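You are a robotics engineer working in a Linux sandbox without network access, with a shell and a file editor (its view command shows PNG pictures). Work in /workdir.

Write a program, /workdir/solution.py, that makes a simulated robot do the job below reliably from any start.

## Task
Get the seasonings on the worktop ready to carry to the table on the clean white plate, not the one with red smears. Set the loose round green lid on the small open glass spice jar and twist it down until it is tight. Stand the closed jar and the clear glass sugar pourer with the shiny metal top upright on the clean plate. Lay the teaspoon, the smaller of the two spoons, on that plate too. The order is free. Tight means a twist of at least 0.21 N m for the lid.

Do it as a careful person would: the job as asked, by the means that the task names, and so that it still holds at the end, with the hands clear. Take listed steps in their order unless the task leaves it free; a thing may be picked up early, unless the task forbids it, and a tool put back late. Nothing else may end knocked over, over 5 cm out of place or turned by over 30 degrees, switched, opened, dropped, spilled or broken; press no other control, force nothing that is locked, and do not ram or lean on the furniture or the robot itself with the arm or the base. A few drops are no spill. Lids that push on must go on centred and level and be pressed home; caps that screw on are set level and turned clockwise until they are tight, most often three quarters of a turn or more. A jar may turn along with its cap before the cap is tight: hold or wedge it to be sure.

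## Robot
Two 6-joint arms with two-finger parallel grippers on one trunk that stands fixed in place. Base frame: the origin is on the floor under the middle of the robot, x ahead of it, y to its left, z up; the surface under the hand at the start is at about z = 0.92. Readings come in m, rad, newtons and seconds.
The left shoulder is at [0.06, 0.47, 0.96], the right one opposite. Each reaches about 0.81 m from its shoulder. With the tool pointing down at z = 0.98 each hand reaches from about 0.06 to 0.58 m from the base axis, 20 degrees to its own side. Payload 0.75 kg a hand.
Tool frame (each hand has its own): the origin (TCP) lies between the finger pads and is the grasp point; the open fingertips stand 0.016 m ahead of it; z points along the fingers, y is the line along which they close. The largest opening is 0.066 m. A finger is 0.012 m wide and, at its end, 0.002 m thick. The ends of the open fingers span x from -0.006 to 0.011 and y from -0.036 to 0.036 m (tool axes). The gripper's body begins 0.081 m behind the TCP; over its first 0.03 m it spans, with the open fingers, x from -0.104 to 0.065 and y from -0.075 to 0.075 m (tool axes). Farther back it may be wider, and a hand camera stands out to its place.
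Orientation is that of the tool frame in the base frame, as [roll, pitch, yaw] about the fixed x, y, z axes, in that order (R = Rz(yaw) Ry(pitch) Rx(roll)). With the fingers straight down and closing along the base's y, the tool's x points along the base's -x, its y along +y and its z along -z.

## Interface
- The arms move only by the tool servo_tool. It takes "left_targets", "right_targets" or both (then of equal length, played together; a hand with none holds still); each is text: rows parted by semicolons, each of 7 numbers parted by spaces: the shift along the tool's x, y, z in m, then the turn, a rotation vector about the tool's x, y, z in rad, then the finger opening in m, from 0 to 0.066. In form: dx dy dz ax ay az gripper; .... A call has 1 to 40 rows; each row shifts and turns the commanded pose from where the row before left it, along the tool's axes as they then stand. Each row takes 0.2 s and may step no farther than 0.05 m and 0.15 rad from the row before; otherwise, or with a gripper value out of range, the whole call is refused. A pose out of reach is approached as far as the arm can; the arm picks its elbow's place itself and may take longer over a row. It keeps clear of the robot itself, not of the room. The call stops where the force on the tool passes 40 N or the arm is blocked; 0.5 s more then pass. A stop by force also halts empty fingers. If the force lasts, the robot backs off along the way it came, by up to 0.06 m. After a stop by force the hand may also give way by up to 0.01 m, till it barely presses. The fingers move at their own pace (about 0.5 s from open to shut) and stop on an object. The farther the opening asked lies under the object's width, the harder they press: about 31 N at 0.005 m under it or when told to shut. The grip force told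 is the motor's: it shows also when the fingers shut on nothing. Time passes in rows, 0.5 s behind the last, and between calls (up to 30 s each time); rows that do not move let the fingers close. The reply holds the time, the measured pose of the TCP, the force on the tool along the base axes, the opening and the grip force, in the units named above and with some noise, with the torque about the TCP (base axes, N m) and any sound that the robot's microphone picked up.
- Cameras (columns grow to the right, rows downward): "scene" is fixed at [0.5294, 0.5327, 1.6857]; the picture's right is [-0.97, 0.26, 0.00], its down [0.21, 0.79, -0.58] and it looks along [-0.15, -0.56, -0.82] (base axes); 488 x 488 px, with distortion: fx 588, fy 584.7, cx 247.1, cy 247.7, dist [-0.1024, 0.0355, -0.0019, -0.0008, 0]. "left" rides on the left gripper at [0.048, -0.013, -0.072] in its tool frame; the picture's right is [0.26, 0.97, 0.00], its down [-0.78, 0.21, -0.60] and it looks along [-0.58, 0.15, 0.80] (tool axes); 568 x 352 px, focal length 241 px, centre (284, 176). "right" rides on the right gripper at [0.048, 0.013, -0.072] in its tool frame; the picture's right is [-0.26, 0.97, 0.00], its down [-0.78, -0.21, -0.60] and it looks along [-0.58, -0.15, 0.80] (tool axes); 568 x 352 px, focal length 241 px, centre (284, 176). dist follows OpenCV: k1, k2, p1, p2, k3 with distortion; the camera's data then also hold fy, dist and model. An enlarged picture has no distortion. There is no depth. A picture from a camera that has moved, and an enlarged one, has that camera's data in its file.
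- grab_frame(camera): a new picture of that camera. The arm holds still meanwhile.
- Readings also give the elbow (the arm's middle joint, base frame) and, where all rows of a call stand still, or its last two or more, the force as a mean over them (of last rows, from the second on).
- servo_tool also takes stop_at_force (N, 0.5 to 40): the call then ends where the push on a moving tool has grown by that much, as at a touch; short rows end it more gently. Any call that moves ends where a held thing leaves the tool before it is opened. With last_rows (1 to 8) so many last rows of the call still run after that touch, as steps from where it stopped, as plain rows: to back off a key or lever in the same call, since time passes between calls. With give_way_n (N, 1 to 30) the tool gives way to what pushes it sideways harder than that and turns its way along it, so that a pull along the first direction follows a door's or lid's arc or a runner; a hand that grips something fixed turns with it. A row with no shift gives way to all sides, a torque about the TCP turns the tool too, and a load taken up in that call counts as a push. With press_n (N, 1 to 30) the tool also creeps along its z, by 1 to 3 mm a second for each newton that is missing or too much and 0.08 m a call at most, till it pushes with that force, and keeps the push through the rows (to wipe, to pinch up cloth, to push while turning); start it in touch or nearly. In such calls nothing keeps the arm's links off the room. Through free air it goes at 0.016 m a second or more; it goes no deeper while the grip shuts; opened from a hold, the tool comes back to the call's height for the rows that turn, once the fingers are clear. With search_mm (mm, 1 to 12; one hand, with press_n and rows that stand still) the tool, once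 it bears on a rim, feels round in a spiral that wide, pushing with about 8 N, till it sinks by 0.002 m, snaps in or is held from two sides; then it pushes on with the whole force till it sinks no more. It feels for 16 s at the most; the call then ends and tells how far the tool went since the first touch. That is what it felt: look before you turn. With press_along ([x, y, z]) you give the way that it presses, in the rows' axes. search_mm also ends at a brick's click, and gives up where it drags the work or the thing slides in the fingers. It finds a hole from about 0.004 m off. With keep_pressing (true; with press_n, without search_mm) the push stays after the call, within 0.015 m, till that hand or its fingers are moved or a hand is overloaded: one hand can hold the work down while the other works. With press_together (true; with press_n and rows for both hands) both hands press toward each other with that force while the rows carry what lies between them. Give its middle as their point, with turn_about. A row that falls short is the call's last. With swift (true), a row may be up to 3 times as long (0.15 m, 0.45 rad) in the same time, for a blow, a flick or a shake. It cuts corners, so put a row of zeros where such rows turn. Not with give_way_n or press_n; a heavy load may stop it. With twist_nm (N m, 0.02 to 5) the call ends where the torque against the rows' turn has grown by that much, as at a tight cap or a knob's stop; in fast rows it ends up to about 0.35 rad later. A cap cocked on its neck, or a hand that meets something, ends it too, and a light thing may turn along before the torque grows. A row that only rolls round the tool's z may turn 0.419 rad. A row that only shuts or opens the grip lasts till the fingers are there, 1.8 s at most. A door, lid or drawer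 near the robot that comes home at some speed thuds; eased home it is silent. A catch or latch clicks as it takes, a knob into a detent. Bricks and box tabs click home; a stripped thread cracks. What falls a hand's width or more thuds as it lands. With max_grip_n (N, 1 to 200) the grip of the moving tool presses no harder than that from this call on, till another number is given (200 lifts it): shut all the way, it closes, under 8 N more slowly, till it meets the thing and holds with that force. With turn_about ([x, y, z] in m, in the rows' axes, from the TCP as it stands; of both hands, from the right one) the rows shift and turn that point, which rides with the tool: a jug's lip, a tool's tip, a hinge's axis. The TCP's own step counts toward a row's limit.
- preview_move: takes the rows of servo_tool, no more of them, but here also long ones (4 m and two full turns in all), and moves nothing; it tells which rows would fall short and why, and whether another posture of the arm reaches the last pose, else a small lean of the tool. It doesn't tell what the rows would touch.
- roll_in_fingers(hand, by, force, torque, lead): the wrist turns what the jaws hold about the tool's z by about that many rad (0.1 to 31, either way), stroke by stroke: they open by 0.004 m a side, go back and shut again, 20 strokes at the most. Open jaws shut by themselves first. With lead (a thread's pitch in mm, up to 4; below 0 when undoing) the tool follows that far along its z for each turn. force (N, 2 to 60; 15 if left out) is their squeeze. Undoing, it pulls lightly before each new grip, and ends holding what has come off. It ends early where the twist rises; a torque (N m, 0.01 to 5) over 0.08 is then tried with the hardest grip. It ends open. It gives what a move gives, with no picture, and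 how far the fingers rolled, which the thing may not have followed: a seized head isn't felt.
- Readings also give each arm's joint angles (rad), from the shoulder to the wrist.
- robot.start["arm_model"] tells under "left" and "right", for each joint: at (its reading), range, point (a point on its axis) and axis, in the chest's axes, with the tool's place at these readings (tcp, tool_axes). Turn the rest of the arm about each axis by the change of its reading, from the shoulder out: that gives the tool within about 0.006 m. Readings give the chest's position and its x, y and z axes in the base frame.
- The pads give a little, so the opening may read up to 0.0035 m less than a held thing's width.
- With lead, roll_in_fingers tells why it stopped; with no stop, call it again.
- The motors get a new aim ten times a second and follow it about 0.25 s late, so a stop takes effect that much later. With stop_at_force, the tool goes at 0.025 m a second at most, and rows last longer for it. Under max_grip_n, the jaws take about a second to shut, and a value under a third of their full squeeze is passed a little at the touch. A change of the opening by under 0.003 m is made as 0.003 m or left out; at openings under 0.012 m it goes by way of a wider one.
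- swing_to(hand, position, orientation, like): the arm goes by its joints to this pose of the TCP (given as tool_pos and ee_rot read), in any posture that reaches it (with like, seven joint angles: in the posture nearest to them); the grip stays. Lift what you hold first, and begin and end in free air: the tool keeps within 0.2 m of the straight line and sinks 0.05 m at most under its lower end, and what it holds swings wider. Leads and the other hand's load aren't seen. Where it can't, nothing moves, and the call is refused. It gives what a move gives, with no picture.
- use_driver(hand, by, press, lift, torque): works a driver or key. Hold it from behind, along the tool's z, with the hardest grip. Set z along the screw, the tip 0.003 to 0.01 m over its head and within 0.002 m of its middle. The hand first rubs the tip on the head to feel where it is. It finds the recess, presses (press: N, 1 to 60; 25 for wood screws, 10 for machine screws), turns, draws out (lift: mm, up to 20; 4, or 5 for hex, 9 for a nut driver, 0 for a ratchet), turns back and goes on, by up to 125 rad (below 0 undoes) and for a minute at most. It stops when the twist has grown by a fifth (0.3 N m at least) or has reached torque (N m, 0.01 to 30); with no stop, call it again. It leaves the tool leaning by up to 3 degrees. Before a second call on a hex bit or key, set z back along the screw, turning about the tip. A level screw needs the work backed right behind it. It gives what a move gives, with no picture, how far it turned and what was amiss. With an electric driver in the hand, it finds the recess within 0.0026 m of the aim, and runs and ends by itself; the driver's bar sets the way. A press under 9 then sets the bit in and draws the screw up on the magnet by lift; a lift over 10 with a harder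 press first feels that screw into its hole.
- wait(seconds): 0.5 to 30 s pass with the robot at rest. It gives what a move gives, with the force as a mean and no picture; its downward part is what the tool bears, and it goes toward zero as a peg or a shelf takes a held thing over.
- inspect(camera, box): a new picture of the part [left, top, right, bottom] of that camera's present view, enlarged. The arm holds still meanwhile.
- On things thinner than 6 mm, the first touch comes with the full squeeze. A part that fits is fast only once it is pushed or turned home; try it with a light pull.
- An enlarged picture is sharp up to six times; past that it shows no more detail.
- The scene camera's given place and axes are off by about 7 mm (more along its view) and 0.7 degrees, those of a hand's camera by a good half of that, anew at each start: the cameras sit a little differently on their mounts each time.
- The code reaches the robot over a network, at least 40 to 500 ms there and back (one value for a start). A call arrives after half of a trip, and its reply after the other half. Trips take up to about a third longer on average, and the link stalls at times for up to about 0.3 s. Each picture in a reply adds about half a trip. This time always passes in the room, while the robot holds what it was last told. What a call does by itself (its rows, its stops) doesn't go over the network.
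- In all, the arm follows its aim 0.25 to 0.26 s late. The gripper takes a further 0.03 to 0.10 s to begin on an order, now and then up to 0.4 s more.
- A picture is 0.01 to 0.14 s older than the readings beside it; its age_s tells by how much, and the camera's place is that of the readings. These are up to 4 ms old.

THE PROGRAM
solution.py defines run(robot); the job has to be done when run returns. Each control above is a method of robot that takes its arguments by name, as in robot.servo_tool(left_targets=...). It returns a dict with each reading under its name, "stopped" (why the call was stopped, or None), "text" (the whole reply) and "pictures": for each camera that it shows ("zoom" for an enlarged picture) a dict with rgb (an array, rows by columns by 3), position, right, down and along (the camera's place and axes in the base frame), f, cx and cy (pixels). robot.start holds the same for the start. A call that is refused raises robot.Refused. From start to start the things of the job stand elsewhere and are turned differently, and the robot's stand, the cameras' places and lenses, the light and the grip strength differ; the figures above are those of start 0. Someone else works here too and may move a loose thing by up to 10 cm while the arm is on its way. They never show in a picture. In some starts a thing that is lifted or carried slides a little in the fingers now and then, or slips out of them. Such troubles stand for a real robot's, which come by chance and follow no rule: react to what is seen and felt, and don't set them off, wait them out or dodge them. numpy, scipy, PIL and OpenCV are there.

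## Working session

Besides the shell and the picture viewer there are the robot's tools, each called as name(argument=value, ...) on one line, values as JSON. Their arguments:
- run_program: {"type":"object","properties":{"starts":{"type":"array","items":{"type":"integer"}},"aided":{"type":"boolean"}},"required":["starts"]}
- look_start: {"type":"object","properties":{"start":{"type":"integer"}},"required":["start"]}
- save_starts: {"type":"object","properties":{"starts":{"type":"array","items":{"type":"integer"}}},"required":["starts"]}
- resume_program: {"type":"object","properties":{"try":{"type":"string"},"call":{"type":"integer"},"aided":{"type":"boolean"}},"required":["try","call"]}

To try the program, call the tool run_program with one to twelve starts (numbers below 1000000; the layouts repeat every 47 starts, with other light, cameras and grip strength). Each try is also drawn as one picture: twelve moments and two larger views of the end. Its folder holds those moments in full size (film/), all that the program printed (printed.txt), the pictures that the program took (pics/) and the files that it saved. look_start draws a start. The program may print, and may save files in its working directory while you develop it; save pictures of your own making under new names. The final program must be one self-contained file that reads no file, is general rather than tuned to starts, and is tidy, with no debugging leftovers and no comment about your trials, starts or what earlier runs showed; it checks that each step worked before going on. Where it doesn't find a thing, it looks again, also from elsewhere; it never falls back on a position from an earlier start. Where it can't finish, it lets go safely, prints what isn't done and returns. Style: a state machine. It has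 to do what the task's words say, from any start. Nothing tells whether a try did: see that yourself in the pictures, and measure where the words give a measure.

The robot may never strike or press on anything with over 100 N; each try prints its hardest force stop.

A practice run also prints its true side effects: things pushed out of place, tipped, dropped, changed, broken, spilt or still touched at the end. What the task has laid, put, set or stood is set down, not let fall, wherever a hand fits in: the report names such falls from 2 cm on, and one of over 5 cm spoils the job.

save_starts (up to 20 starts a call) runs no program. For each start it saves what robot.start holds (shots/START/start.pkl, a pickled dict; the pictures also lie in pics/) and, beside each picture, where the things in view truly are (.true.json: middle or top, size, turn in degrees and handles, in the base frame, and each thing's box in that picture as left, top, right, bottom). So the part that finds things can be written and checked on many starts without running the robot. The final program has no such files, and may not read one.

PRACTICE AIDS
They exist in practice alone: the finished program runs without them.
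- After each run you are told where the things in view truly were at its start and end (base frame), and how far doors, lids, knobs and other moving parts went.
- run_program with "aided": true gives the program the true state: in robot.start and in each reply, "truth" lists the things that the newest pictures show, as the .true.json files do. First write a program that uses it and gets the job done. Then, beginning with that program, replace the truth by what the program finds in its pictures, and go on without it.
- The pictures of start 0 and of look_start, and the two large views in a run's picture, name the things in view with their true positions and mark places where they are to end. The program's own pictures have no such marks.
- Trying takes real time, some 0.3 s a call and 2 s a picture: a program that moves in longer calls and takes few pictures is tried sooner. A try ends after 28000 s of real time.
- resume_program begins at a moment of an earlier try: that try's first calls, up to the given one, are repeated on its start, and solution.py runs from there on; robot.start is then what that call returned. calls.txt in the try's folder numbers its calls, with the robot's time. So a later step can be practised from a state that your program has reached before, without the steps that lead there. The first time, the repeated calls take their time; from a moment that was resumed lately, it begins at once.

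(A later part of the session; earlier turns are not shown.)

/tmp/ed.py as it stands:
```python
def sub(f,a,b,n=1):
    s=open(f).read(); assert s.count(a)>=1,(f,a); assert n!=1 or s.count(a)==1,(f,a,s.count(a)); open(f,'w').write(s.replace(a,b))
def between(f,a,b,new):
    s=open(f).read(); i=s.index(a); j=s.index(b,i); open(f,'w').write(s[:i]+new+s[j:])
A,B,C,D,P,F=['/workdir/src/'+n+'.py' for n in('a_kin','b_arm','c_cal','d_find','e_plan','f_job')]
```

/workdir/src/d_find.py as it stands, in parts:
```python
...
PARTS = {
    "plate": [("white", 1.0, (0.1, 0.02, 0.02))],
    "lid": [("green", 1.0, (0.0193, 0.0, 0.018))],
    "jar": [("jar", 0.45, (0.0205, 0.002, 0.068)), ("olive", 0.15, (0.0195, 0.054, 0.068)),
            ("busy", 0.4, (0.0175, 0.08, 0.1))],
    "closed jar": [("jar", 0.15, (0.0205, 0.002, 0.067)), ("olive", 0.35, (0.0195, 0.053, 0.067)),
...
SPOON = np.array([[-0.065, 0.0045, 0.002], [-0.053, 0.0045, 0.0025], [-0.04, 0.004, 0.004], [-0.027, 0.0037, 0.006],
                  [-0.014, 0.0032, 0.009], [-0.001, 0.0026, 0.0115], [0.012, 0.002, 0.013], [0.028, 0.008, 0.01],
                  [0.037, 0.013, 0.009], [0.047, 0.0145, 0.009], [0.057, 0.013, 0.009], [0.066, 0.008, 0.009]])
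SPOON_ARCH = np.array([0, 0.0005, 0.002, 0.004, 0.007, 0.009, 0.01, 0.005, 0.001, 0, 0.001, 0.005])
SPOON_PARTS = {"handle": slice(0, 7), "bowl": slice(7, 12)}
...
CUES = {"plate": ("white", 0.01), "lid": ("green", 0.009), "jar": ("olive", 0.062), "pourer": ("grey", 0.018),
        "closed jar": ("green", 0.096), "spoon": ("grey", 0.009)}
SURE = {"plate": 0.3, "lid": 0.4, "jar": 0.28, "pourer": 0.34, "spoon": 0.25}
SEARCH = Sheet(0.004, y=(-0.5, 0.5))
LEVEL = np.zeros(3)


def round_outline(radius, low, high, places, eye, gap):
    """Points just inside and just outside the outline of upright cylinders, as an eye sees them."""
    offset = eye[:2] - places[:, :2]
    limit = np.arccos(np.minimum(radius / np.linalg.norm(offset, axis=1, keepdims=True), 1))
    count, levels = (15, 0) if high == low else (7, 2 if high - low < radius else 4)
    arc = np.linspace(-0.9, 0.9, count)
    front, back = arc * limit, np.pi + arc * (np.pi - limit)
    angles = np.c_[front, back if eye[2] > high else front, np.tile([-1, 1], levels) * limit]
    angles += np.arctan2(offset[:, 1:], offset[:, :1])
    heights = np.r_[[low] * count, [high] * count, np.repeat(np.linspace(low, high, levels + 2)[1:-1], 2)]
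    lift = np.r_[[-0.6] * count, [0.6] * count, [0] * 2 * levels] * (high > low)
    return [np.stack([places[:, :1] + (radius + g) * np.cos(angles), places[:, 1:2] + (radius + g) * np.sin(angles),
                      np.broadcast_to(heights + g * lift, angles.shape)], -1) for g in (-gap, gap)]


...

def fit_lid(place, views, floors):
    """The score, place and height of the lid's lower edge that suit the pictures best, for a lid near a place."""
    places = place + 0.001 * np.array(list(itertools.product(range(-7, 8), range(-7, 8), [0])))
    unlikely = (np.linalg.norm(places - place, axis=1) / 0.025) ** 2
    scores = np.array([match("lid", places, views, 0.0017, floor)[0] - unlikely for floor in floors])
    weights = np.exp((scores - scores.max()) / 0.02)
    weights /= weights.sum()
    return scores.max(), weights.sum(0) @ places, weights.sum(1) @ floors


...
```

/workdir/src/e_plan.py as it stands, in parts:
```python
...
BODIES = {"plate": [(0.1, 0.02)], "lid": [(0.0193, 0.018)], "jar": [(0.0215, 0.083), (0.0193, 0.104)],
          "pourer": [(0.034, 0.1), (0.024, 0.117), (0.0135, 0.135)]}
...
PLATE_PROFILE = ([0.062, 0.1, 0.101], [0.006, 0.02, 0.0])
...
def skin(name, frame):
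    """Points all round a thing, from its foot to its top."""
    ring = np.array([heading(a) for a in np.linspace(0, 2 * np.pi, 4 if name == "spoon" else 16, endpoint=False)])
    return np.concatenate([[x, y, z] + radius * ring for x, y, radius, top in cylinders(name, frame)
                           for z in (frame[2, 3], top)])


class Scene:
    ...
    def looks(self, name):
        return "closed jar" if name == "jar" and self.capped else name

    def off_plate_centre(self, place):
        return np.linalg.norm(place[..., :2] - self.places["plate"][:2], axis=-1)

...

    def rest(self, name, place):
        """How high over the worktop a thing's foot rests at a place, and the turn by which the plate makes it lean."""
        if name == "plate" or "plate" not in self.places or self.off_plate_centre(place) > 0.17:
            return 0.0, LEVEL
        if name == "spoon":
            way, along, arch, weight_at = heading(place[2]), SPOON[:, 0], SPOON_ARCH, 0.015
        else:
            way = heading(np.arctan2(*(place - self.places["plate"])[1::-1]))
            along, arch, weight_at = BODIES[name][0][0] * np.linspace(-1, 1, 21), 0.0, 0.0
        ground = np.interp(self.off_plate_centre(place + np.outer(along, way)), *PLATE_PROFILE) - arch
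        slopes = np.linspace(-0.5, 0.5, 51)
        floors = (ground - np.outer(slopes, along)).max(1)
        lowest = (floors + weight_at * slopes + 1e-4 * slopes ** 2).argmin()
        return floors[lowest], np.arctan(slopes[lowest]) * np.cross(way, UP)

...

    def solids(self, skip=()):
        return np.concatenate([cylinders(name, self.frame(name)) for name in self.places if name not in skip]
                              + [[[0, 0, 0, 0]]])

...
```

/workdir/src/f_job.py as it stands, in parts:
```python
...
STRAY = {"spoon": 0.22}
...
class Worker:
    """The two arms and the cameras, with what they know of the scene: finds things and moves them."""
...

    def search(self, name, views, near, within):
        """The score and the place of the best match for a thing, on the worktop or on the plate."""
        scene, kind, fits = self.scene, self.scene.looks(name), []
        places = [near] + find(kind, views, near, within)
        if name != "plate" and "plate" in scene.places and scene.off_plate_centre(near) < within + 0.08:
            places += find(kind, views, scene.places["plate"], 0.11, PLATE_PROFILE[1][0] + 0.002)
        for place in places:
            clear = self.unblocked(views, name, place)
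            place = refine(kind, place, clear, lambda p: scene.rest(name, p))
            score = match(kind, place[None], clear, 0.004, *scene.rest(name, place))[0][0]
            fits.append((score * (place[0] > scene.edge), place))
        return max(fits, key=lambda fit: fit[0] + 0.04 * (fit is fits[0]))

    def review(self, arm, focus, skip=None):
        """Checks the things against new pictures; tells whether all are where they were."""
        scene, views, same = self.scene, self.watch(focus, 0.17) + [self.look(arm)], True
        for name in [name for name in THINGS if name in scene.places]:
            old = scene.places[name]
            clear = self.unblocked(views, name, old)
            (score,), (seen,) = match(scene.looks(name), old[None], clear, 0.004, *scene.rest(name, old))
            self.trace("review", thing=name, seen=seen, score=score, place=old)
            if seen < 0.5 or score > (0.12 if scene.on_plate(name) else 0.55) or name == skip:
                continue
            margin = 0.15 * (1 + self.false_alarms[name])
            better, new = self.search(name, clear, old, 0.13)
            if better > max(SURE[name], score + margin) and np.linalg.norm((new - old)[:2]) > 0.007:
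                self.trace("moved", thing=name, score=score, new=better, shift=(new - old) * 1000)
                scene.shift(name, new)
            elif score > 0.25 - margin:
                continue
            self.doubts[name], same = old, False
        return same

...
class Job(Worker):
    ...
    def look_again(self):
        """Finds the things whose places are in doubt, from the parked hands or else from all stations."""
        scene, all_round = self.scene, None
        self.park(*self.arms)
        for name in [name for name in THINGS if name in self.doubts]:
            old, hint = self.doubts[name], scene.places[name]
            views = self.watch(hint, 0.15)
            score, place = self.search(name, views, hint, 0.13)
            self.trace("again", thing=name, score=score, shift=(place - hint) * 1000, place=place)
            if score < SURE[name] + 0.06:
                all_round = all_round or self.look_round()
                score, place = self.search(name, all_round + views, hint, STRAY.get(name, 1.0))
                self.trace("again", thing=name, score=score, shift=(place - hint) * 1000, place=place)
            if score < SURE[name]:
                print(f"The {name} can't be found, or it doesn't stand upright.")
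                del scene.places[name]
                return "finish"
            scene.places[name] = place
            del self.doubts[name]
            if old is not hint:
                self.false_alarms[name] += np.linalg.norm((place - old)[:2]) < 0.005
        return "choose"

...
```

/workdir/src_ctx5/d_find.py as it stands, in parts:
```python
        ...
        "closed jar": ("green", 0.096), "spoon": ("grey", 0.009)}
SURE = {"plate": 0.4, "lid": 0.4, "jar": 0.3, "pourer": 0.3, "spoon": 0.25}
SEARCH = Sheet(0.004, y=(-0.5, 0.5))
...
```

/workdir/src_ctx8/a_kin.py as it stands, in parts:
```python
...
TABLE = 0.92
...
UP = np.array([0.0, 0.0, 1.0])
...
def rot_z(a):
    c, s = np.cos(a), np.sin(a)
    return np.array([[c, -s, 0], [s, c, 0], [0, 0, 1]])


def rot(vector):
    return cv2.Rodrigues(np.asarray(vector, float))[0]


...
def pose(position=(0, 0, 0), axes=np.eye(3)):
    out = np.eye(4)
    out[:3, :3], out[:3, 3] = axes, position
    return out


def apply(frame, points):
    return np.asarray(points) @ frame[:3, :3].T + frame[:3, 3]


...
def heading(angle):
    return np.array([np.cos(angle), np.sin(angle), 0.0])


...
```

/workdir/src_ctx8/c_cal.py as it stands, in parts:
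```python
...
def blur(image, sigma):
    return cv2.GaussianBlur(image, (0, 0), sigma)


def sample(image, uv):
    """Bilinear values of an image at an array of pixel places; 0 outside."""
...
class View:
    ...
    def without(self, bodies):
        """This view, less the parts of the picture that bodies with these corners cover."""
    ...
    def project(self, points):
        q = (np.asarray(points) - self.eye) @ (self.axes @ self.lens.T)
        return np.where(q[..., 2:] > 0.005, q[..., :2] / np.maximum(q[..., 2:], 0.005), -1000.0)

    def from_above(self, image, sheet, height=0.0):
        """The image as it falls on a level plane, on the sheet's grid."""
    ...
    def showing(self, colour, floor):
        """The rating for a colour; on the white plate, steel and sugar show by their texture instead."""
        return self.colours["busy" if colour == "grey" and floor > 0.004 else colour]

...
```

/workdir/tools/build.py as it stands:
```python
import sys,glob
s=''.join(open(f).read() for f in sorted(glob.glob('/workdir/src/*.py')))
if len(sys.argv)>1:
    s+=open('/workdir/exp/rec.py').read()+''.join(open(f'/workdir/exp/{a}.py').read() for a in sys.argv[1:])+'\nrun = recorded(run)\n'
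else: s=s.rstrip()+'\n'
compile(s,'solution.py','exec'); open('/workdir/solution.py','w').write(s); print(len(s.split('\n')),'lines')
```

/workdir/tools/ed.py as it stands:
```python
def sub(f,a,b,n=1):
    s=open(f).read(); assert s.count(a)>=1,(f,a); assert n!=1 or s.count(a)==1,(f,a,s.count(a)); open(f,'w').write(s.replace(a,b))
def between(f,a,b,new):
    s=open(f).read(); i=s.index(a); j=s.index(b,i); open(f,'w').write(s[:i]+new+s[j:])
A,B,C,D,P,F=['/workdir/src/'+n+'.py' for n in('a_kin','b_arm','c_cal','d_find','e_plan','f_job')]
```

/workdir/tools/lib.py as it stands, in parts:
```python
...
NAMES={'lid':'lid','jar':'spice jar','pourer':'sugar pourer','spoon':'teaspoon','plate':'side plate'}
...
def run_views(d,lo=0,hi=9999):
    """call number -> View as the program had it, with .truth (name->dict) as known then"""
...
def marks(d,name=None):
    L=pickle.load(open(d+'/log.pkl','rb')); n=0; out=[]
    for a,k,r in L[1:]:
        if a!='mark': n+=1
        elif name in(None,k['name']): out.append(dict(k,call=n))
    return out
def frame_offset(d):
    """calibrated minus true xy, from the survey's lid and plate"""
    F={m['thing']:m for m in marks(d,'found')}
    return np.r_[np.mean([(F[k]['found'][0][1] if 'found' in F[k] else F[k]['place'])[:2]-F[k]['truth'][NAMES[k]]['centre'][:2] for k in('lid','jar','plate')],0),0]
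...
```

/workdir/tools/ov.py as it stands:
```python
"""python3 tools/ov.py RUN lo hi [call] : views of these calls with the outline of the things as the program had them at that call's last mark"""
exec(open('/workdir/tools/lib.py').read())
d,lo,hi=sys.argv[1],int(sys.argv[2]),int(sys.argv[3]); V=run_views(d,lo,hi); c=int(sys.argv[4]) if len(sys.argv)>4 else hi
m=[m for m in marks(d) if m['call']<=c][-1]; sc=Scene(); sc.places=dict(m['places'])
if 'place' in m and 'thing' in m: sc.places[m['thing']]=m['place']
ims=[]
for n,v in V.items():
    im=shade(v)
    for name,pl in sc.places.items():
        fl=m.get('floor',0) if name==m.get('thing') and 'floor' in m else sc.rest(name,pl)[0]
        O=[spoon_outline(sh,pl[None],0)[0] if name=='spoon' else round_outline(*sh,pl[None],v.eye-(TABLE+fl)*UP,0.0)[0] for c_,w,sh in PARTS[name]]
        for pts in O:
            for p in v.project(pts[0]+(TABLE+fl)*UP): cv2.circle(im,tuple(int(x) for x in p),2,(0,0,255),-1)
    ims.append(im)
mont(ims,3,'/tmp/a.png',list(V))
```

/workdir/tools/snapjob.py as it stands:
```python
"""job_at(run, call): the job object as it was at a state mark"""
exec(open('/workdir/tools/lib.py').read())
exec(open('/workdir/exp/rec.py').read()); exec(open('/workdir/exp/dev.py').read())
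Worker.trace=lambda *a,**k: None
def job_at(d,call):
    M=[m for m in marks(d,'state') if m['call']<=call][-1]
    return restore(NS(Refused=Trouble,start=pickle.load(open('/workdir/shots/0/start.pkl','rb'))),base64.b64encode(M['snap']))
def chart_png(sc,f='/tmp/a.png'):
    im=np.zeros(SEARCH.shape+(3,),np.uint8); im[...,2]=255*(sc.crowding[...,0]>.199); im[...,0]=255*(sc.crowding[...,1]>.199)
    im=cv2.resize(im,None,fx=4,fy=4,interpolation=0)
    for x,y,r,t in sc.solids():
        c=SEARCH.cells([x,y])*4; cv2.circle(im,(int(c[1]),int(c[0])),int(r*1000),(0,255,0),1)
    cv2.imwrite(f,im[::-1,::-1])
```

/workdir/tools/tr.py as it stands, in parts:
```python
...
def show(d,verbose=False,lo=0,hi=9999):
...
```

View /tmp/b.png

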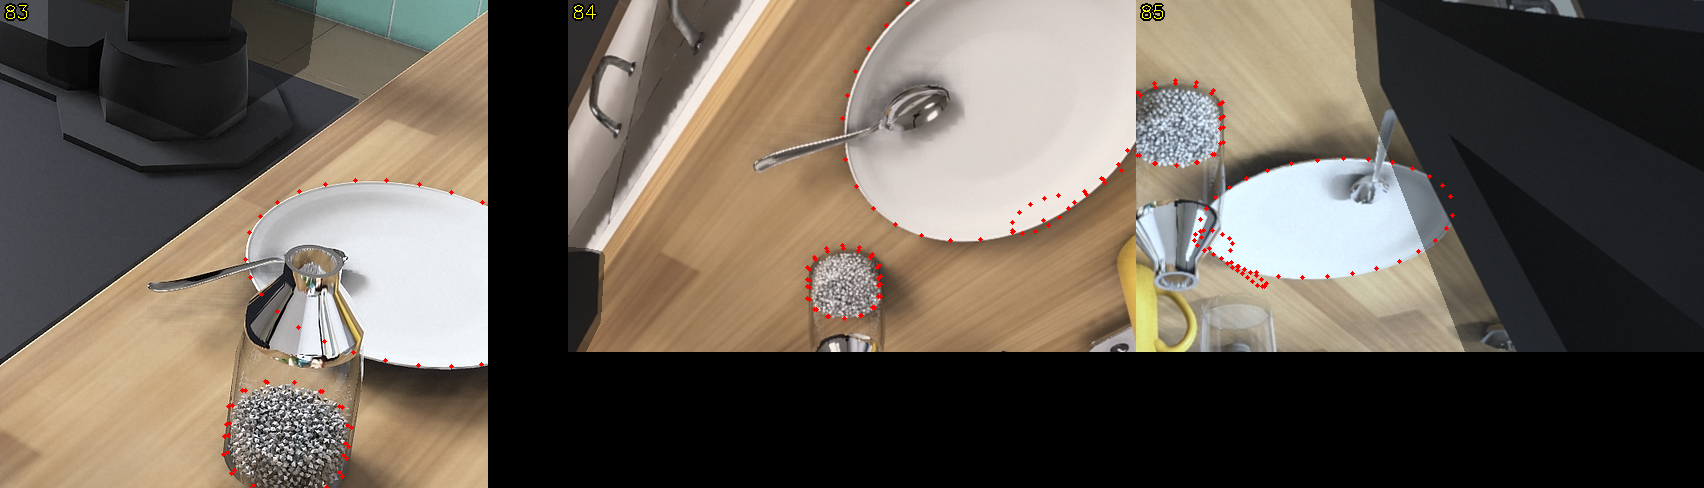

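View /tmp/a.png

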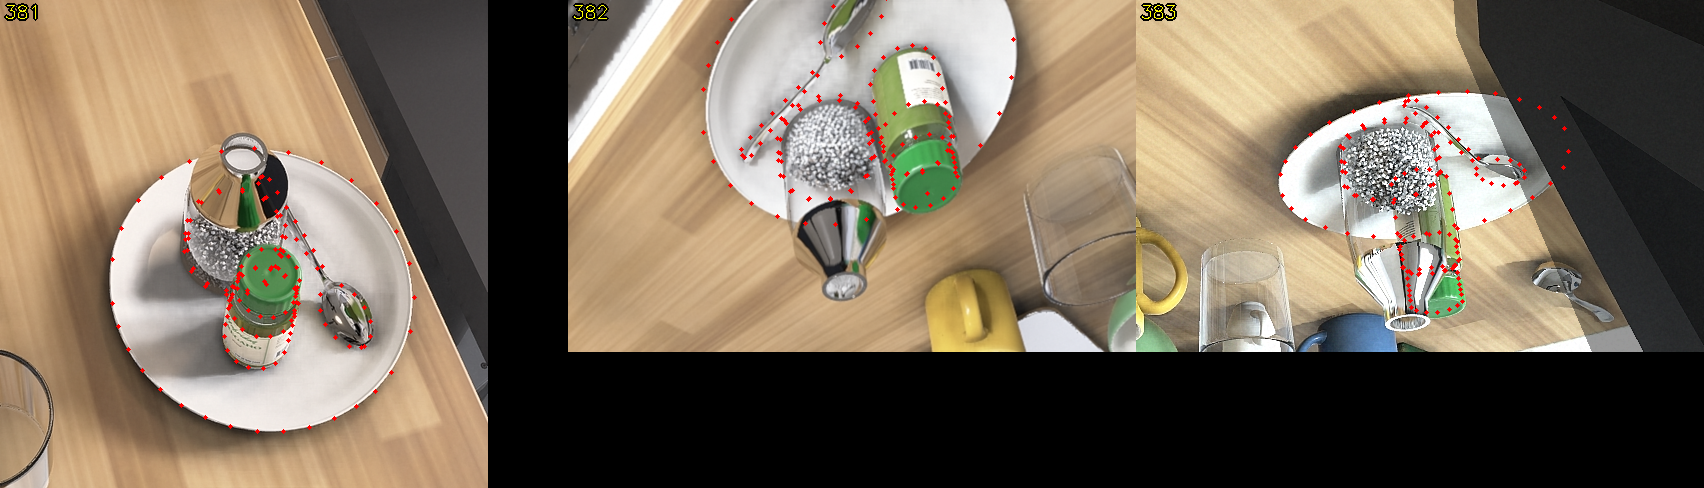

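```bash
cd /workdir; cat > /tmp/e.py <<'EOF'
exec(open('/workdir/tools/ed.py').read())
between(P,'    def rest(self, name, place):','    def solids(self','''    def rest(self, name, places):
        """How high over the worktop a thing's foot rests at each place, and the turn by which the plate makes it lean."""
        if name == "plate" or "plate" not in self.places or self.off_plate_centre(places).min() > 0.17:
            return np.zeros(len(places)), np.zeros((len(places), 3))
        if name == "spoon":
            turns, along, arch, weight_at = places[:, 2], SPOON[:, 0], SPOON_ARCH, 0.015
        else:
            turns = np.arctan2(*(places - self.places["plate"]).T[1::-1])
            along, arch, weight_at = BODIES[name][0][0] * np.linspace(-1, 1, 21), 0.0, 0.0
        ways = np.c_[np.cos(turns), np.sin(turns), 0 * turns]
        ground = np.interp(self.off_plate_centre(places[:, None] + along[:, None] * ways[:, None]), *PLATE_PROFILE) - arch
        slopes = np.linspace(-0.5, 0.5, 51)
        floors = (ground[:, None] - np.outer(slopes, along)).max(2)
        lowest = (floors + weight_at * slopes + 1e-4 * slopes ** 2).argmin(1)
        return floors[np.arange(len(places)), lowest], np.arctan(slopes[lowest])[:, None] * np.cross(ways, UP)

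    def frame(self, name, place=None):
        place = self.places[name] if place is None else place
        (floor,), (lean,) = self.rest(name, place[None])
        return pose([place[0], place[1], TABLE + floor], rot(lean) @ rot_z(place[2]))

''')
sub(D,'''LEVEL = np.zeros(3)
''','')
between(D,'def round_outline(','def fit_lid(','''def round_outline(radius, low, high, eyes, gap):
    """Points just inside and just outside the outline of an upright cylinder, as eyes at these offsets see it."""
    limit = np.arccos(np.minimum(radius / np.linalg.norm(eyes[:, :2], axis=1, keepdims=True), 1))
    count, levels = (15, 0) if high == low else (7, 2 if high - low < radius else 4)
    arc = np.linspace(-0.9, 0.9, count)
    front, back = arc * limit, np.pi + arc * (np.pi - limit)
    angles = np.c_[front, np.where(eyes[:, 2:] > high, back, front), np.tile([-1, 1], levels) * limit]
    angles += np.arctan2(eyes[:, 1:2], eyes[:, :1])
    heights = np.r_[[low] * count, [high] * count, np.repeat(np.linspace(low, high, levels + 2)[1:-1], 2)]
    lift = np.r_[[-0.6] * count, [0.6] * count, [0] * 2 * levels] * (high > low)
    return [np.stack([(radius + g) * np.cos(angles), (radius + g) * np.sin(angles),
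                      np.broadcast_to(heights + g * lift, angles.shape)], -1) for g in (-gap, gap)]


def spoon_outline(part, gap):
    """Points just inside and just outside the outline of the spoon's handle or bowl."""
    rows, tip, sides = SPOON[SPOON_PARTS[part]], (-0.069 if part == "handle" else 0.07), []
    for g in (-gap, gap):
        half = np.maximum(rows[:, 1] + g, 0)
        along, across = np.r_[rows[:, 0], rows[:, 0], [tip + np.sign(tip) * g] * 2], np.r_[half, -half, 0.001, -0.001]
        sides.append(np.c_[along, across, np.interp(along, SPOON[:, 0], SPOON[:, 2])])
    return sides


def match(name, places, views, gap, floor=0.0, lean=(0, 0, 0)):
    """How well a thing's outline fits the pictures at each place (x, y, turn), and how much of it they show."""
    feet, weights = places * [1, 1, 0] + np.outer(TABLE + floor, UP), np.array([part[1] for part in PARTS[name]])
    axes = (Rotation.from_rotvec(lean) * Rotation.from_rotvec(places * UP * (name == "spoon"))).as_matrix()
    total, seen = np.zeros((2, len(weights), len(places)))
    for k, (colour, _, shape) in enumerate(PARTS[name]):
        for view in views:
            outline = spoon_outline(shape, gap) if name == "spoon" else round_outline(*shape, view.eye - feet, gap)
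            inner, outer = (view.project(feet[:, None] + points @ axes.transpose(0, 2, 1)) for points in outline)
            shown = sample(view.clear, inner) * sample(view.clear, outer)
            shown *= np.minimum(0.001 * view.lens[0, 0] / np.linalg.norm(view.eye - feet, axis=1)[:, None], 1.7) ** 2
            rating = view.showing(colour, np.mean(floor))
            total[k] += (shown * (sample(rating, inner) - sample(rating, outer))).mean(1)
            seen[k] += shown.mean(1)
    return weights @ (total / (seen + 0.1)), weights @ seen


def refine(place, rate, turns):
    """Climbs from a place to the one near it that is rated best, by ever finer steps."""
    moves = np.array(list(itertools.product((-1, 0, 1), (-1, 0, 1), turns))) * [1, 1, 20]
    for step, gap in ((0.003, 0.005), (0.0015, 0.003), (0.0007, 0.002), (0.0003, 0.0015)):
        for _ in range(5):
            best = moves[rate(place + step * moves, gap).argmax()]
            place = place + step * best
            if not best.any():
                break
    return place


def hints(name, views, near, within, floor):
    """The places (x, y, turn), no farther than `within` from a point, at which the pictures show a thing's colour."""
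    colour, height = CUES[name]
    seen = sum(v.from_above(v.clear, SEARCH, floor + height) for v in views)
    cue = sum(v.from_above(v.showing(colour, floor) * v.clear, SEARCH, floor + height) for v in views) / (seen + 0.2)
    if name == "plate":
        cue = cv2.blur(cue * np.minimum(seen, 1), (31, 31)) / (cv2.blur(np.minimum(seen, 1), (31, 31)) + 0.1)
    cells = cue > 0.4
    if name == "spoon":
        spots = blur(cue, 2) - blur(cue, 5)
        cells = (spots > 0.1) & (spots == ndimage.maximum_filter(spots, 3))
    places = SEARCH.place(np.argwhere(cells)) * [1, 1, 0]
    if name == "spoon":
        # The cue marks the bowl; try the handle all round it.
        turns = np.arange(0, 2 * np.pi, 0.07)
        places = (places[:, None] + np.c_[-0.047 * np.cos(turns), -0.047 * np.sin(turns), turns]).reshape(-1, 3)
    return places[np.linalg.norm(places[:, :2] - near[:2], axis=1) < within]


def best_few(places, rate):
    """Up to three distinct places that are rated best."""
    found, scores = [], rate(places) if len(places) else None
    while len(found) < 3 and len(places):
        found.append(places[scores.argmax()])
        others = np.linalg.norm(places[:, :2] - found[-1][:2], axis=1) > 0.025
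        places, scores = places[others], scores[others]
    return found


''')
between(F,'''    def search(self, name''','''    def review(''','''    def search(self, name, views, near, within):
        """The score and the place of the best match for a thing, on the worktop or on the plate."""
        scene, kind, fits = self.scene, self.scene.looks(name), []
        places = [near] + best_few(hints(kind, views, near, within, 0.0), lambda p: match(kind, p, views, 0.006)[0])
        if name != "plate" and "plate" in scene.places and scene.off_plate_centre(near) < within + 0.08:
            places += best_few(hints(kind, views, scene.places["plate"], 0.13, 0.008),
                               lambda p: scene.match(name, p, views, 0.006)[0])
        for place in places:
            clear = self.unblocked(views, name, place)
            place = refine(place, lambda p, gap: scene.match(name, p, clear, gap)[0], (-1, 0, 1) if name == "spoon" else (0,))
            fits.append((scene.match(name, place[None], clear, 0.004)[0][0] * (place[0] > scene.edge), place))
        return max(fits, key=lambda fit: fit[0] + 0.04 * (fit is fits[0]))

''')
sub(F,'''match(scene.looks(name), old[None], clear, 0.004, *scene.rest(name, old))''','''scene.match(name, old[None], clear, 0.004)''')
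sub(P,'''    def solids(self''','''    def match(self, name, places, views, gap):
        return match(self.looks(name), places, views, gap, *self.rest(name, places))

    def solids(self''')
s=open('/workdir/tools/ov.py').read()
s=s.replace("sc.rest(name,pl)[0]","sc.rest(name,pl[None])[0][0]").replace("O=[spoon_outline(sh,pl[None],0)[0] if name=='spoon' else round_outline(*sh,pl[None],v.eye-(TABLE+fl)*UP,0.0)[0] for c_,w,sh in PARTS[name]]","fr=sc.frame(name,pl*[1,1,name=='spoon']); fr[2,3]=TABLE+fl; O=[spoon_outline(sh,0)[0] if name=='spoon' else round_outline(*sh,(v.eye-fr[:3,3])[None],0.0)[0][0] for c_,w,sh in PARTS[name]]").replace("v.project(pts[0]+(TABLE+fl)*UP)","v.project(apply(fr,pts))")
open('/workdir/tools/ov.py','w').write(s)
EOF
python3 /tmp/e.py; cat > tools/again_eval.py <<'EOF'
"""re-runs search on the 'again' marks of things on/near the plate with variants of masking"""
import warnings; warnings.simplefilter('ignore')
exec(open('/workdir/tools/snapjob.py').read())
base=Worker.unblocked
def mk(all_,rim):
    def unblocked(self,views,name,place):
        sc=self.scene
        if name=='plate' or sc.off_plate_centre(place)>.13: return base(self,views,name,place)
        B=[]
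        if all_: B+=[skin(o,sc.frame(o)) for o in('jar','pourer') if o!=name and o in sc.places]
        if all_ and name!='spoon' and 'spoon' in sc.places and 'spoon' not in self.doubts:
            S=skin('spoon',sc.frame('spoon')).reshape(12,-1,3); B+=[S[:7].reshape(-1,3),S[7:].reshape(-1,3)]
        if rim:
            R=np.array([[*sc.places['plate'][:2],TABLE+.02]+.1*heading(a) for a in np.linspace(0,2*np.pi,33)]); B+=[R[k:k+2] for k in range(32)]
        return [v.without(B) for v in base(self,views,name,place)]
    return unblocked
VAR={'base':base,'all':mk(1,0),'rim':mk(0,1),'both':mk(1,1)}
R=collections.defaultdict(list)
for d in sys.argv[1:]:
    if not os.path.exists(d+'/log.pkl') or not marks(d,'found'): continue
    off=frame_offset(d); M=marks(d); last=set(); AV=run_views(d,50,0)
    for i,m in enumerate(M):
        if m['name']!='again' or m['thing'] not in('spoon','pourer','jar') or (M[i-1]['name']=='again' and M[i-1]['thing']==m['thing']): continue
        name=m['thing']; t=m['truth'][NAMES[name]]
        if np.linalg.norm(t['centre'][:2]+off[:2]-m['places']['plate'][:2])>.15 or t['tilt']>50: continue
        key=(name,tuple(t['centre']),len([k for k in('jar','pourer') if np.linalg.norm((m['places'][k]-m['places']['plate'])[:2])<.1]))
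        if key in last: continue
        last.add(key); j=job_at(d,m['call']); V=list(run_views(d,m['call']-2,m['call']).values()); j.scene.places=dict(m['places']); j.held=None; j.doubts={}; row=[]
        for k,f in VAR.items():
            Worker.unblocked=f; s,p=j.search(name,V,m['places'][name],.13); fr=j.scene.frame(name,p)
            e=np.linalg.norm((apply(fr,[0,0,{'spoon':.007,'pourer':.0675,'jar':.05}[name]])-off-t['centre'])[:2])*1e3; R[name,k].append((s,e)); row.append((s,e))
        if max(e for s,e in row)>10 or min(s for s,e in row)<.36: print(d[5:],m['call'],name,'tilt',t['tilt'],' '.join('%.2f/%.0f'%x for x in row),flush=True)
for k in sorted(R): a=np.array(R[k]); print(k,len(a),'score',np.percentile(a[:,0],[0,5,25,50]),'err',np.percentile(a[:,1],[50,75,90,100]))
EOF
time python3 tools/again_eval.py runs/031* runs/028* runs/027* runs/024* runs/022*
```

```text
028_start21 87 spoon tilt 11 0.56/10 0.56/10 0.55/13 0.55/13
024_start37 374 jar tilt 0 0.64/6 0.62/15 0.64/6 0.62/15
024_start37 380 spoon tilt 32 0.46/79 0.46/79 0.46/79 0.46/79
022_start27 272 spoon tilt 31 0.61/1 0.54/0 0.56/1 0.53/14
('jar', 'all') 49 score [0.52 0.58 0.66 0.69] err [ 1.19  1.74  2.04 15.23]
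('jar', 'base') 49 score [0.56 0.6  0.66 0.7 ] err [1.19 1.74 3.14 5.75]
('jar', 'both') 49 score [0.5  0.59 0.65 0.69] err [ 1.01  1.58  2.04 15.23]
('jar', 'rim') 49 score [0.55 0.61 0.65 0.69] err [0.98 1.49 1.84 5.75]
('pourer', 'all') 27 score [0.38 0.42 0.58 0.62] err [2.73 3.35 4.37 7.26]
('pourer', 'base') 27 score [0.37 0.42 0.54 0.6 ] err [3.13 4.13 4.97 7.26]
('pourer', 'both') 27 score [0.38 0.46 0.59 0.62] err [2.83 3.35 4.09 4.55]
('pourer', 'rim') 27 score [0.37 0.45 0.54 0.61] err [3.24 4.05 4.63 5.6 ]
('spoon', 'all') 66 score [0.39 0.54 0.59 0.65] err [ 1.16  1.79  3.66 79.32]
('spoon', 'base') 66 score [0.38 0.54 0.59 0.65] err [ 1.22  1.79  3.66 79.32]
('spoon', 'both') 66 score [0.39 0.53 0.6  0.66] err [ 1.24  1.84  5.21 79.32]
('spoon', 'rim') 66 score [0.38 0.54 0.6  0.65] err [ 1.23  1.82  3.11 79.32]
real	2m35.880s
user	2m26.306s
sys	0m3.979s
```

```bash
cd /workdir; cat > /tmp/e.py <<'EOF'
exec(open('/workdir/tools/ed.py').read())
sub(D,'"pourer": 0.34,','"pourer": 0.3,')
sub(F,'''                score, place = self.search(name, all_round + views, hint, STRAY.get(name, 1.0))
''','''                score, place = max((score, place), self.search(name, all_round + views, hint, STRAY.get(name, 1.0)),
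                                   key=lambda fit: fit[0])
''')
EOF
python3 /tmp/e.py; cat tools/dry.py | head -30; python3 tools/build.py dev
```

```text
"""planner dry run on the true layouts"""
exec(open('/workdir/tools/lib.py').read())
import json
def true_scene(s):
    T=start_truth(f'start{s}'); sc=Scene(); sc.places={k:T[k] for k in ("plate","lid","jar","pourer","spoon")}
    off=T['lid'][:2]-[0.43,-0.25]; sc.edge=0.25+off[0]; P=SEARCH.points()[...,:2]-off; tk=np.zeros(SEARCH.shape,bool)
    for x,y,r in [(.605,-.145,.048),(.598,.175,.042),(.55,.198,.015),(.555,.295,.02),(.79,-.07,.1)]: tk|=np.hypot(P[...,0]-x,P[...,1]-y)<r
    lo=(abs(P[...,0]-.565)<.047)&(abs(P[...,1]+.28)<.07); tk|=(P[...,0]>.67)&(P[...,1]>.03); tk|=(P[...,0]>.64)&(P[...,1]<-.3)
    sc.crowding=np.dstack([np.maximum(0.2-SEARCH.step*(ndimage.distance_transform_edt(~t)-1),0) for t in(tk,lo)]).astype(np.float32)
    return sc
class Dry(Job):
    def __init__(s,n):
        Job.__init__(s,NS(Refused=Trouble,start=pickle.load(open('/workdir/shots/0/start.pkl','rb')))); s.scene=true_scene(n); s.out=[]
    def transfer(s,name,goals,arms,bound=TOO_COSTLY):
        t0=time.time(); m=Planner(s.scene,name).move(arms,goals(),bound)
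        if m.arm is None: s.out.append('%s:X(%.0fs)'%(name,time.time()-t0)); return False
        g=m.goal-(s.scene.places['plate'] if s.scene.off_plate_centre(m.goal)<.06 else 0)
        s.out.append('%s:%s %.1f p%.1f (%.3f %.3f) %.0fs'%(name[:3],m.arm.side[0],m.cost,np.arccos(-m.grasp[2,2]),g[0],g[1],time.time()-t0)); s.scene.places[name]=m.goal; return True
    def steady_jar(s):
        pl=Planner(s.scene,'lid'); T=steady_cost(s.scene,s.left,s.scene.places['jar'])[1]; pl.others=np.r_[pl.others,np.insert(apply(T,HAND_POINTS),2,0.005,1)]; pk=pl.picks([s.right],[(CAP_HOLD,0.0)])
        s.out.append('cap %.1f %s'%(work_cost(s.scene,s.left,s.right,s.scene.places['jar']),'%.1f'%pk[0][0] if pk else 'NOLID')); s.tight=s.scene.capped=True; del s.scene.places['lid']; return 'choose'
    def check(s): s.out.append('OK'); return 'finish'
    def let_go(s): pass
    def recover(s): return 'finish'
if __name__=='__main__':
    for n in map(int,sys.argv[1:]):
        j=Dry(n); j.work('choose'); print(n,' | '.join(j.out),flush=True)
1753 lines
```

run_program(starts=[100,101,102,103,104,105], aided=true)

```text
start 100: the program ran to its end; ended at 430 s after 297 calls; force stops 0; side effects: none; picture: runs/032_start100/film.png
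truly, at the start (base frame, m): teaspoon middle [0.396, -0.045, 0.927], turned 29.0 degrees; side plate middle [0.378, 0.191, 0.93], turned -176.0 degrees; spice jar middle [0.496, -0.133, 0.97], turned -101.0 degrees; sugar pourer middle [0.541, 0.03, 0.987], turned -100.0 degrees; lid middle [0.43, -0.25, 0.929], turned -90.0 degrees; coffee tin lid middle [0.605, -0.145, 0.988], turned -90.0 degrees; dishwasher tablet middle [0.547, -0.242, 0.931], turned -86.0 degrees; ground coffee tin middle [0.605, -0.145, 0.955], turned -90.0 degrees; tumbler middle [0.555, 0.295, 0.966], turned -90.0 degrees; dishwasher tablet middle [0.546, -0.283, 0.931], turned -96.0 degrees; mug middle [0.598, 0.175, 0.967], turned 155.0 degrees; tablet dish middle [0.565, -0.28, 0.934], turned -90.0 degrees; dishwasher tablet middle [0.585, -0.26, 0.931], turned -82.0 degrees; dishwasher tablet middle [0.582, -0.312, 0.931], turned -102.0 degrees; spoon middle [0.35, 0.55, 0.929], turned -90.0 degrees
truly, at the end (base frame, m): teaspoon middle [0.332, 0.184, 0.938], turned 101.0 degrees; side plate middle [0.378, 0.191, 0.93], turned -176.0 degrees; spice jar middle [0.377, 0.225, 0.976], turned -79.0 degrees; sugar pourer middle [0.385, 0.159, 0.994], turned -101.0 degrees; lid middle [0.377, 0.225, 1.021], turned -22.0 degrees; spoon middle [0.35, 0.55, 0.929], turned -90.0 degrees
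truly, parts that move: kitchen scale tare button slides from 0 (shut) to 2 (open) mm: -0 at the start, -0 to -0 on the way, -0 at the end; kettle lid turns from 0 (shut) to 82 (open) degrees: -0 at the start, -0 to -0 on the way, -0 at the end; kettle switch turns from 0 (shut) to 14 (open) degrees: 0 at the start, 0 to 0 on the way, 0 at the end; top drawer slides from 0 (shut) to 585 (open) mm: 0 at the start, 0 to 0 on the way, 0 at the end; left hot plate heat dial turns from 210 (shut) to 0 (open) degrees: 210 at the start, 210 to 210 on the way, 210 at the end; second drawer slides from 0 (shut) to 585 (open) mm: 0 at the start, 0 to 0 on the way, 0 at the end; store cupboard drawer slides from 0 (shut) to 585 (open) mm: 0 at the start, 0 to 0 on the way, 0 at the end

start 101: the program ran to its end; ended at 450 s after 276 calls; force stops 0; side effects: none; picture: runs/032_start101/film.png
truly, at the start (base frame, m): teaspoon middle [0.489, -0.018, 0.927], turned -172.0 degrees; side plate middle [0.446, 0.161, 0.93], turned -179.0 degrees; spice jar middle [0.456, -0.128, 0.97], turned 23.0 degrees; sugar pourer middle [0.573, -0.119, 0.987], turned 7.0 degrees; lid middle [0.53, -0.25, 0.929], turned -90.0 degrees; dishwasher tablet middle [0.647, -0.242, 0.931], turned -86.0 degrees
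truly, at the end (base frame, m): teaspoon middle [0.411, 0.155, 0.936], turned 88.0 degrees; side plate middle [0.446, 0.161, 0.93], turned -179.0 degrees; spice jar middle [0.472, 0.195, 0.976], turned 47.0 degrees; sugar pourer middle [0.464, 0.136, 0.994], turned 29.0 degrees; lid middle [0.472, 0.195, 1.021], turned -8.0 degrees
truly, parts that move: kitchen scale tare button slides from 0 (shut) to 2 (open) mm: -0 at the start, -0 to -0 on the way, -0 at the end; kettle switch turns from 0 (shut) to 14 (open) degrees: 0 at the start, 0 to 0 on the way, 0 at the end; top drawer slides from 0 (shut) to 585 (open) mm: 0 at the start, 0 to 0 on the way, 0 at the end; left hot plate heat dial turns from 210 (shut) to 0 (open) degrees: 210 at the start, 210 to 210 on the way, 210 at the end; kettle lid turns from 0 (shut) to 82 (open) degrees: -0 at the start, -0 to -0 on the way, -0 at the end; store cupboard drawer slides from 0 (shut) to 585 (open) mm: 0 at the start, 0 to 0 on the way, 0 at the end

start 102: the program ran to its end; ended at 582 s after 319 calls; force stops 0; side effects: none; picture: runs/032_start102/film.png
truly, at the start (base frame, m): teaspoon middle [0.492, -0.03, 0.927], turned -168.0 degrees; side plate middle [0.428, 0.214, 0.93], turned 169.0 degrees; spice jar middle [0.472, -0.119, 0.97], turned 180.0 degrees; sugar pourer middle [0.64, 0.084, 0.987], turned 107.0 degrees; lid middle [0.48, -0.2, 0.929], turned -90.0 degrees; tumbler middle [0.605, 0.345, 0.966], turned -90.0 degrees; dishwasher tablet middle [0.597, -0.192, 0.931], turned -86.0 degrees; mug middle [0.648, 0.225, 0.967], turned 155.0 degrees; dishwasher tablet middle [0.596, -0.233, 0.931], turned -96.0 degrees; coffee tin lid middle [0.655, -0.095,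 0.988], turned -90.0 degrees; tablet dish middle [0.615, -0.23, 0.934], turned -90.0 degrees; ground coffee tin middle [0.655, -0.095, 0.955], turned -90.0 degrees; dishwasher tablet middle [0.635, -0.21, 0.931], turned -82.0 degrees; dishwasher tablet middle [0.632, -0.262, 0.931], turned -102.0 degrees; spoon middle [0.4, 0.6, 0.929], turned -90.0 degrees
truly, at the end (base frame, m): teaspoon middle [0.382, 0.227, 0.938], turned -111.0 degrees; side plate middle [0.428, 0.214, 0.93], turned 169.0 degrees; spice jar middle [0.439, 0.252, 0.976], turned -141.0 degrees; sugar pourer middle [0.435, 0.186, 0.994], turned 103.0 degrees; lid middle [0.439, 0.252, 1.021], turned 21.0 degrees
truly, parts that move: kitchen scale tare button slides from 0 (shut) to 2 (open) mm: -0 at the start, -0 to -0 on the way, -0 at the end; top drawer slides from 0 (shut) to 585 (open) mm: 0 at the start, 0 to 0 on the way, 0 at the end; kettle switch turns from 0 (shut) to 14 (open) degrees: 0 at the start, 0 to 0 on the way, 0 at the end; kettle lid turns from 0 (shut) to 82 (open) degrees: -0 at the start, -0 to -0 on the way, -0 at the end; left hot plate heat dial turns from 210 (shut) to 0 (open) degrees: 210 at the start, 210 to 210 on the way, 210 at the end; store cupboard drawer slides from 0 (shut) to 585 (open) mm: 0 at the start, 0 to 0 on the way, 0 at the end

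start 103: the program ran to its end; ended at 609 s after 355 calls; force stops 0; side effects: none; picture: runs/032_start103/film.png
truly, at the start (base frame, m): teaspoon middle [0.306, 0.001, 0.927], turned 170.0 degrees; side plate middle [0.363, 0.243, 0.93], turned 10.0 degrees; spice jar middle [0.457, -0.106, 0.97], turned 57.0 degrees; sugar pourer middle [0.545, 0.032, 0.987], turned 107.0 degrees; lid middle [0.43, -0.2, 0.929], turned -90.0 degrees; coffee tin lid middle [0.605, -0.095, 0.988], turned -90.0 degrees; tumbler middle [0.555, 0.345, 0.966], turned -90.0 degrees; mug middle [0.598, 0.225, 0.967], turned 155.0 degrees; dishwasher tablet middle [0.547, -0.192, 0.931], turned -86.0 degrees; ground coffee tin middle [0.605, -0.095, 0.955], turned -90.0 degrees; dishwasher tablet middle [0.546, -0.233, 0.931], turned -96.0 degrees; tablet dish middle [0.565, -0.23, 0.934], turned -90.0 degrees; dishwasher tablet middle [0.585, -0.21, 0.931], turned -82.0 degrees; dishwasher tablet middle [0.582, -0.262, 0.931], turned -102.0 degrees; kitchen scale tare button middle [0.699, 0.13, 0.939], slid to -0.0 (shut 0.0, open 0.002); kettle switch middle [0.693, -0.093, 0.958], turned to 0.0 degrees (shut 0.0, open 14.0)
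truly, at the end (base frame, m): teaspoon middle [0.322, 0.231, 0.937], turned 103.0 degrees; side plate middle [0.363, 0.243, 0.93], turned 10.0 degrees; spice jar middle [0.367, 0.279, 0.976], turned 81.0 degrees; sugar pourer middle [0.38, 0.216, 0.994], turned 112.0 degrees; lid middle [0.367, 0.279, 1.021], turned -60.0 degrees
truly, parts that move: kitchen scale tare button slides from 0 (shut) to 2 (open) mm: -0 at the start, -0 to -0 on the way, -0 at the end; kettle switch turns from 0 (shut) to 14 (open) degrees: 0 at the start, 0 to 0 on the way, 0 at the end; kettle lid turns from 0 (shut) to 82 (open) degrees: -0 at the start, -0 to -0 on the way, -0 at the end; left hot plate heat dial turns from 210 (shut) to 0 (open) degrees: 210 at the start, 210 to 210 on the way, 210 at the end; right hot plate heat dial turns from 210 (shut) to 0 (open) degrees: 210 at the start, 210 to 210 on the way, 210 at the end; top drawer slides from 0 (shut) to 585 (open) mm: 0 at the start, 0 to 0 on the way, 0 at the end
In seat_lid: the lid has tipped in the fingers.

start 104: the program ran to its end; ended at 612 s after 376 calls; force stops 0; side effects: none; picture: runs/032_start104/film.png
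truly, at the start (base frame, m): teaspoon middle [0.343, -0.026, 0.927], turned -37.0 degrees; side plate middle [0.341, 0.212, 0.93], turned 7.0 degrees; spice jar middle [0.5, -0.17, 0.97], turned -170.0 degrees; sugar pourer middle [0.573, -0.041, 0.987], turned 117.0 degrees; lid middle [0.43, -0.25, 0.929], turned -90.0 degrees; coffee tin lid middle [0.605, -0.145, 0.988], turned -90.0 degrees; dishwasher tablet middle [0.547, -0.242, 0.931], turned -86.0 degrees; ground coffee tin middle [0.605, -0.145, 0.955], turned -90.0 degrees; dishwasher tablet middle [0.546, -0.283, 0.931], turned -96.0 degrees; mug middle [0.598, 0.175, 0.967], turned 155.0 degrees; tumbler middle [0.555, 0.295, 0.966], turned -90.0 degrees; tablet dish middle [0.565, -0.28, 0.934], turned -90.0 degrees; dishwasher tablet middle [0.585, -0.26, 0.931], turned -82.0 degrees; dishwasher tablet middle [0.582, -0.312, 0.931], turned -102.0 degrees
truly, at the end (base frame, m): teaspoon middle [0.296, 0.2, 0.938], turned 103.0 degrees; side plate middle [0.341, 0.212, 0.93], turned 7.0 degrees; spice jar middle [0.342, 0.247, 0.976], turned -131.0 degrees; sugar pourer middle [0.357, 0.183, 0.994], turned 143.0 degrees; lid middle [0.342, 0.247, 1.021], turned -52.0 degrees; spoon middle [0.35, 0.55, 0.929], turned -90.0 degrees
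truly, parts that move: kitchen scale tare button slides from 0 (shut) to 2 (open) mm: -0 at the start, -0 to -0 on the way, -0 at the end; kettle lid turns from 0 (shut) to 82 (open) degrees: -0 at the start, -0 to -0 on the way, -0 at the end; kettle switch turns from 0 (shut) to 14 (open) degrees: 0 at the start, 0 to 0 on the way, 0 at the end; top drawer slides from 0 (shut) to 585 (open) mm: 0 at the start, 0 to 0 on the way, 0 at the end; left hot plate heat dial turns from 210 (shut) to 0 (open) degrees: 210 at the start, 210 to 210 on the way, 210 at the end; store cupboard drawer slides from 0 (shut) to 585 (open) mm: 0 at the start, 0 to 0 on the way, 0 at the end
In lay_spoon: the left arm was stopped: stopped in row 11 (left hand): the held thing left the tool; the commanded pose is now the measured one.
In seat_lid: the lid has tipped in the fingers.
In stand_pourer: the right arm was stopped: stopped in row 6 (right hand): the held thing left the tool; the commanded pose is now the measured one.

start 105: the program ran to its end; ended at 475 s after 296 calls; force stops 0; side effects: none; picture: runs/032_start105/film.png
truly, at the start (base frame, m): teaspoon middle [0.322, -0.072, 0.927], turned 83.0 degrees; side plate middle [0.409, 0.17, 0.93], turned 14.0 degrees; spice jar middle [0.462, -0.122, 0.97], turned -152.0 degrees; sugar pourer middle [0.526, -0.017, 0.987], turned 6.0 degrees; lid middle [0.48, -0.3, 0.929], turned -90.0 degrees; tumbler middle [0.605, 0.245, 0.966], turned -90.0 degrees; coffee tin lid middle [0.655, -0.195, 0.988], turned -90.0 degrees; spoon middle [0.4, 0.5, 0.929], turned -90.0 degrees; dishwasher tablet middle [0.597, -0.292, 0.931], turned -86.0 degrees; mug middle [0.648, 0.125, 0.967], turned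 155.0 degrees; ground coffee tin middle [0.655, -0.195, 0.955], turned -90.0 degrees; dishwasher tablet middle [0.596, -0.333, 0.931], turned -96.0 degrees
truly, at the end (base frame, m): teaspoon middle [0.369, 0.164, 0.937], turned 102.0 degrees; side plate middle [0.409, 0.17, 0.93], turned 13.0 degrees; spice jar middle [0.42, 0.205, 0.976], turned -123.0 degrees; sugar pourer middle [0.424, 0.143, 0.994], turned 10.0 degrees; lid middle [0.42, 0.205, 1.021], turned 3.0 degrees; spoon middle [0.4, 0.5, 0.929], turned -90.0 degrees
truly, parts that move: kitchen scale tare button slides from 0 (shut) to 2 (open) mm: -0 at the start, -0 to -0 on the way, -0 at the end; top drawer slides from 0 (shut) to 585 (open) mm: 0 at the start, 0 to 0 on the way, 0 at the end; kettle switch turns from 0 (shut) to 14 (open) degrees: 0 at the start, 0 to 0 on the way, 0 at the end; kettle lid turns from 0 (shut) to 82 (open) degrees: -0 at the start, -0 to -0 on the way, -0 at the end; left hot plate heat dial turns from 210 (shut) to 0 (open) degrees: 210 at the start, 210 to 210 on the way, 210 at the end; second drawer slides from 0 (shut) to 585 (open) mm: 0 at the start, 0 to 0 on the way, 0 at the end
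In stand_pourer: the left arm was stopped: stopped in row 14 (left hand): the held thing left the tool; the commanded pose is now the measured one.
```

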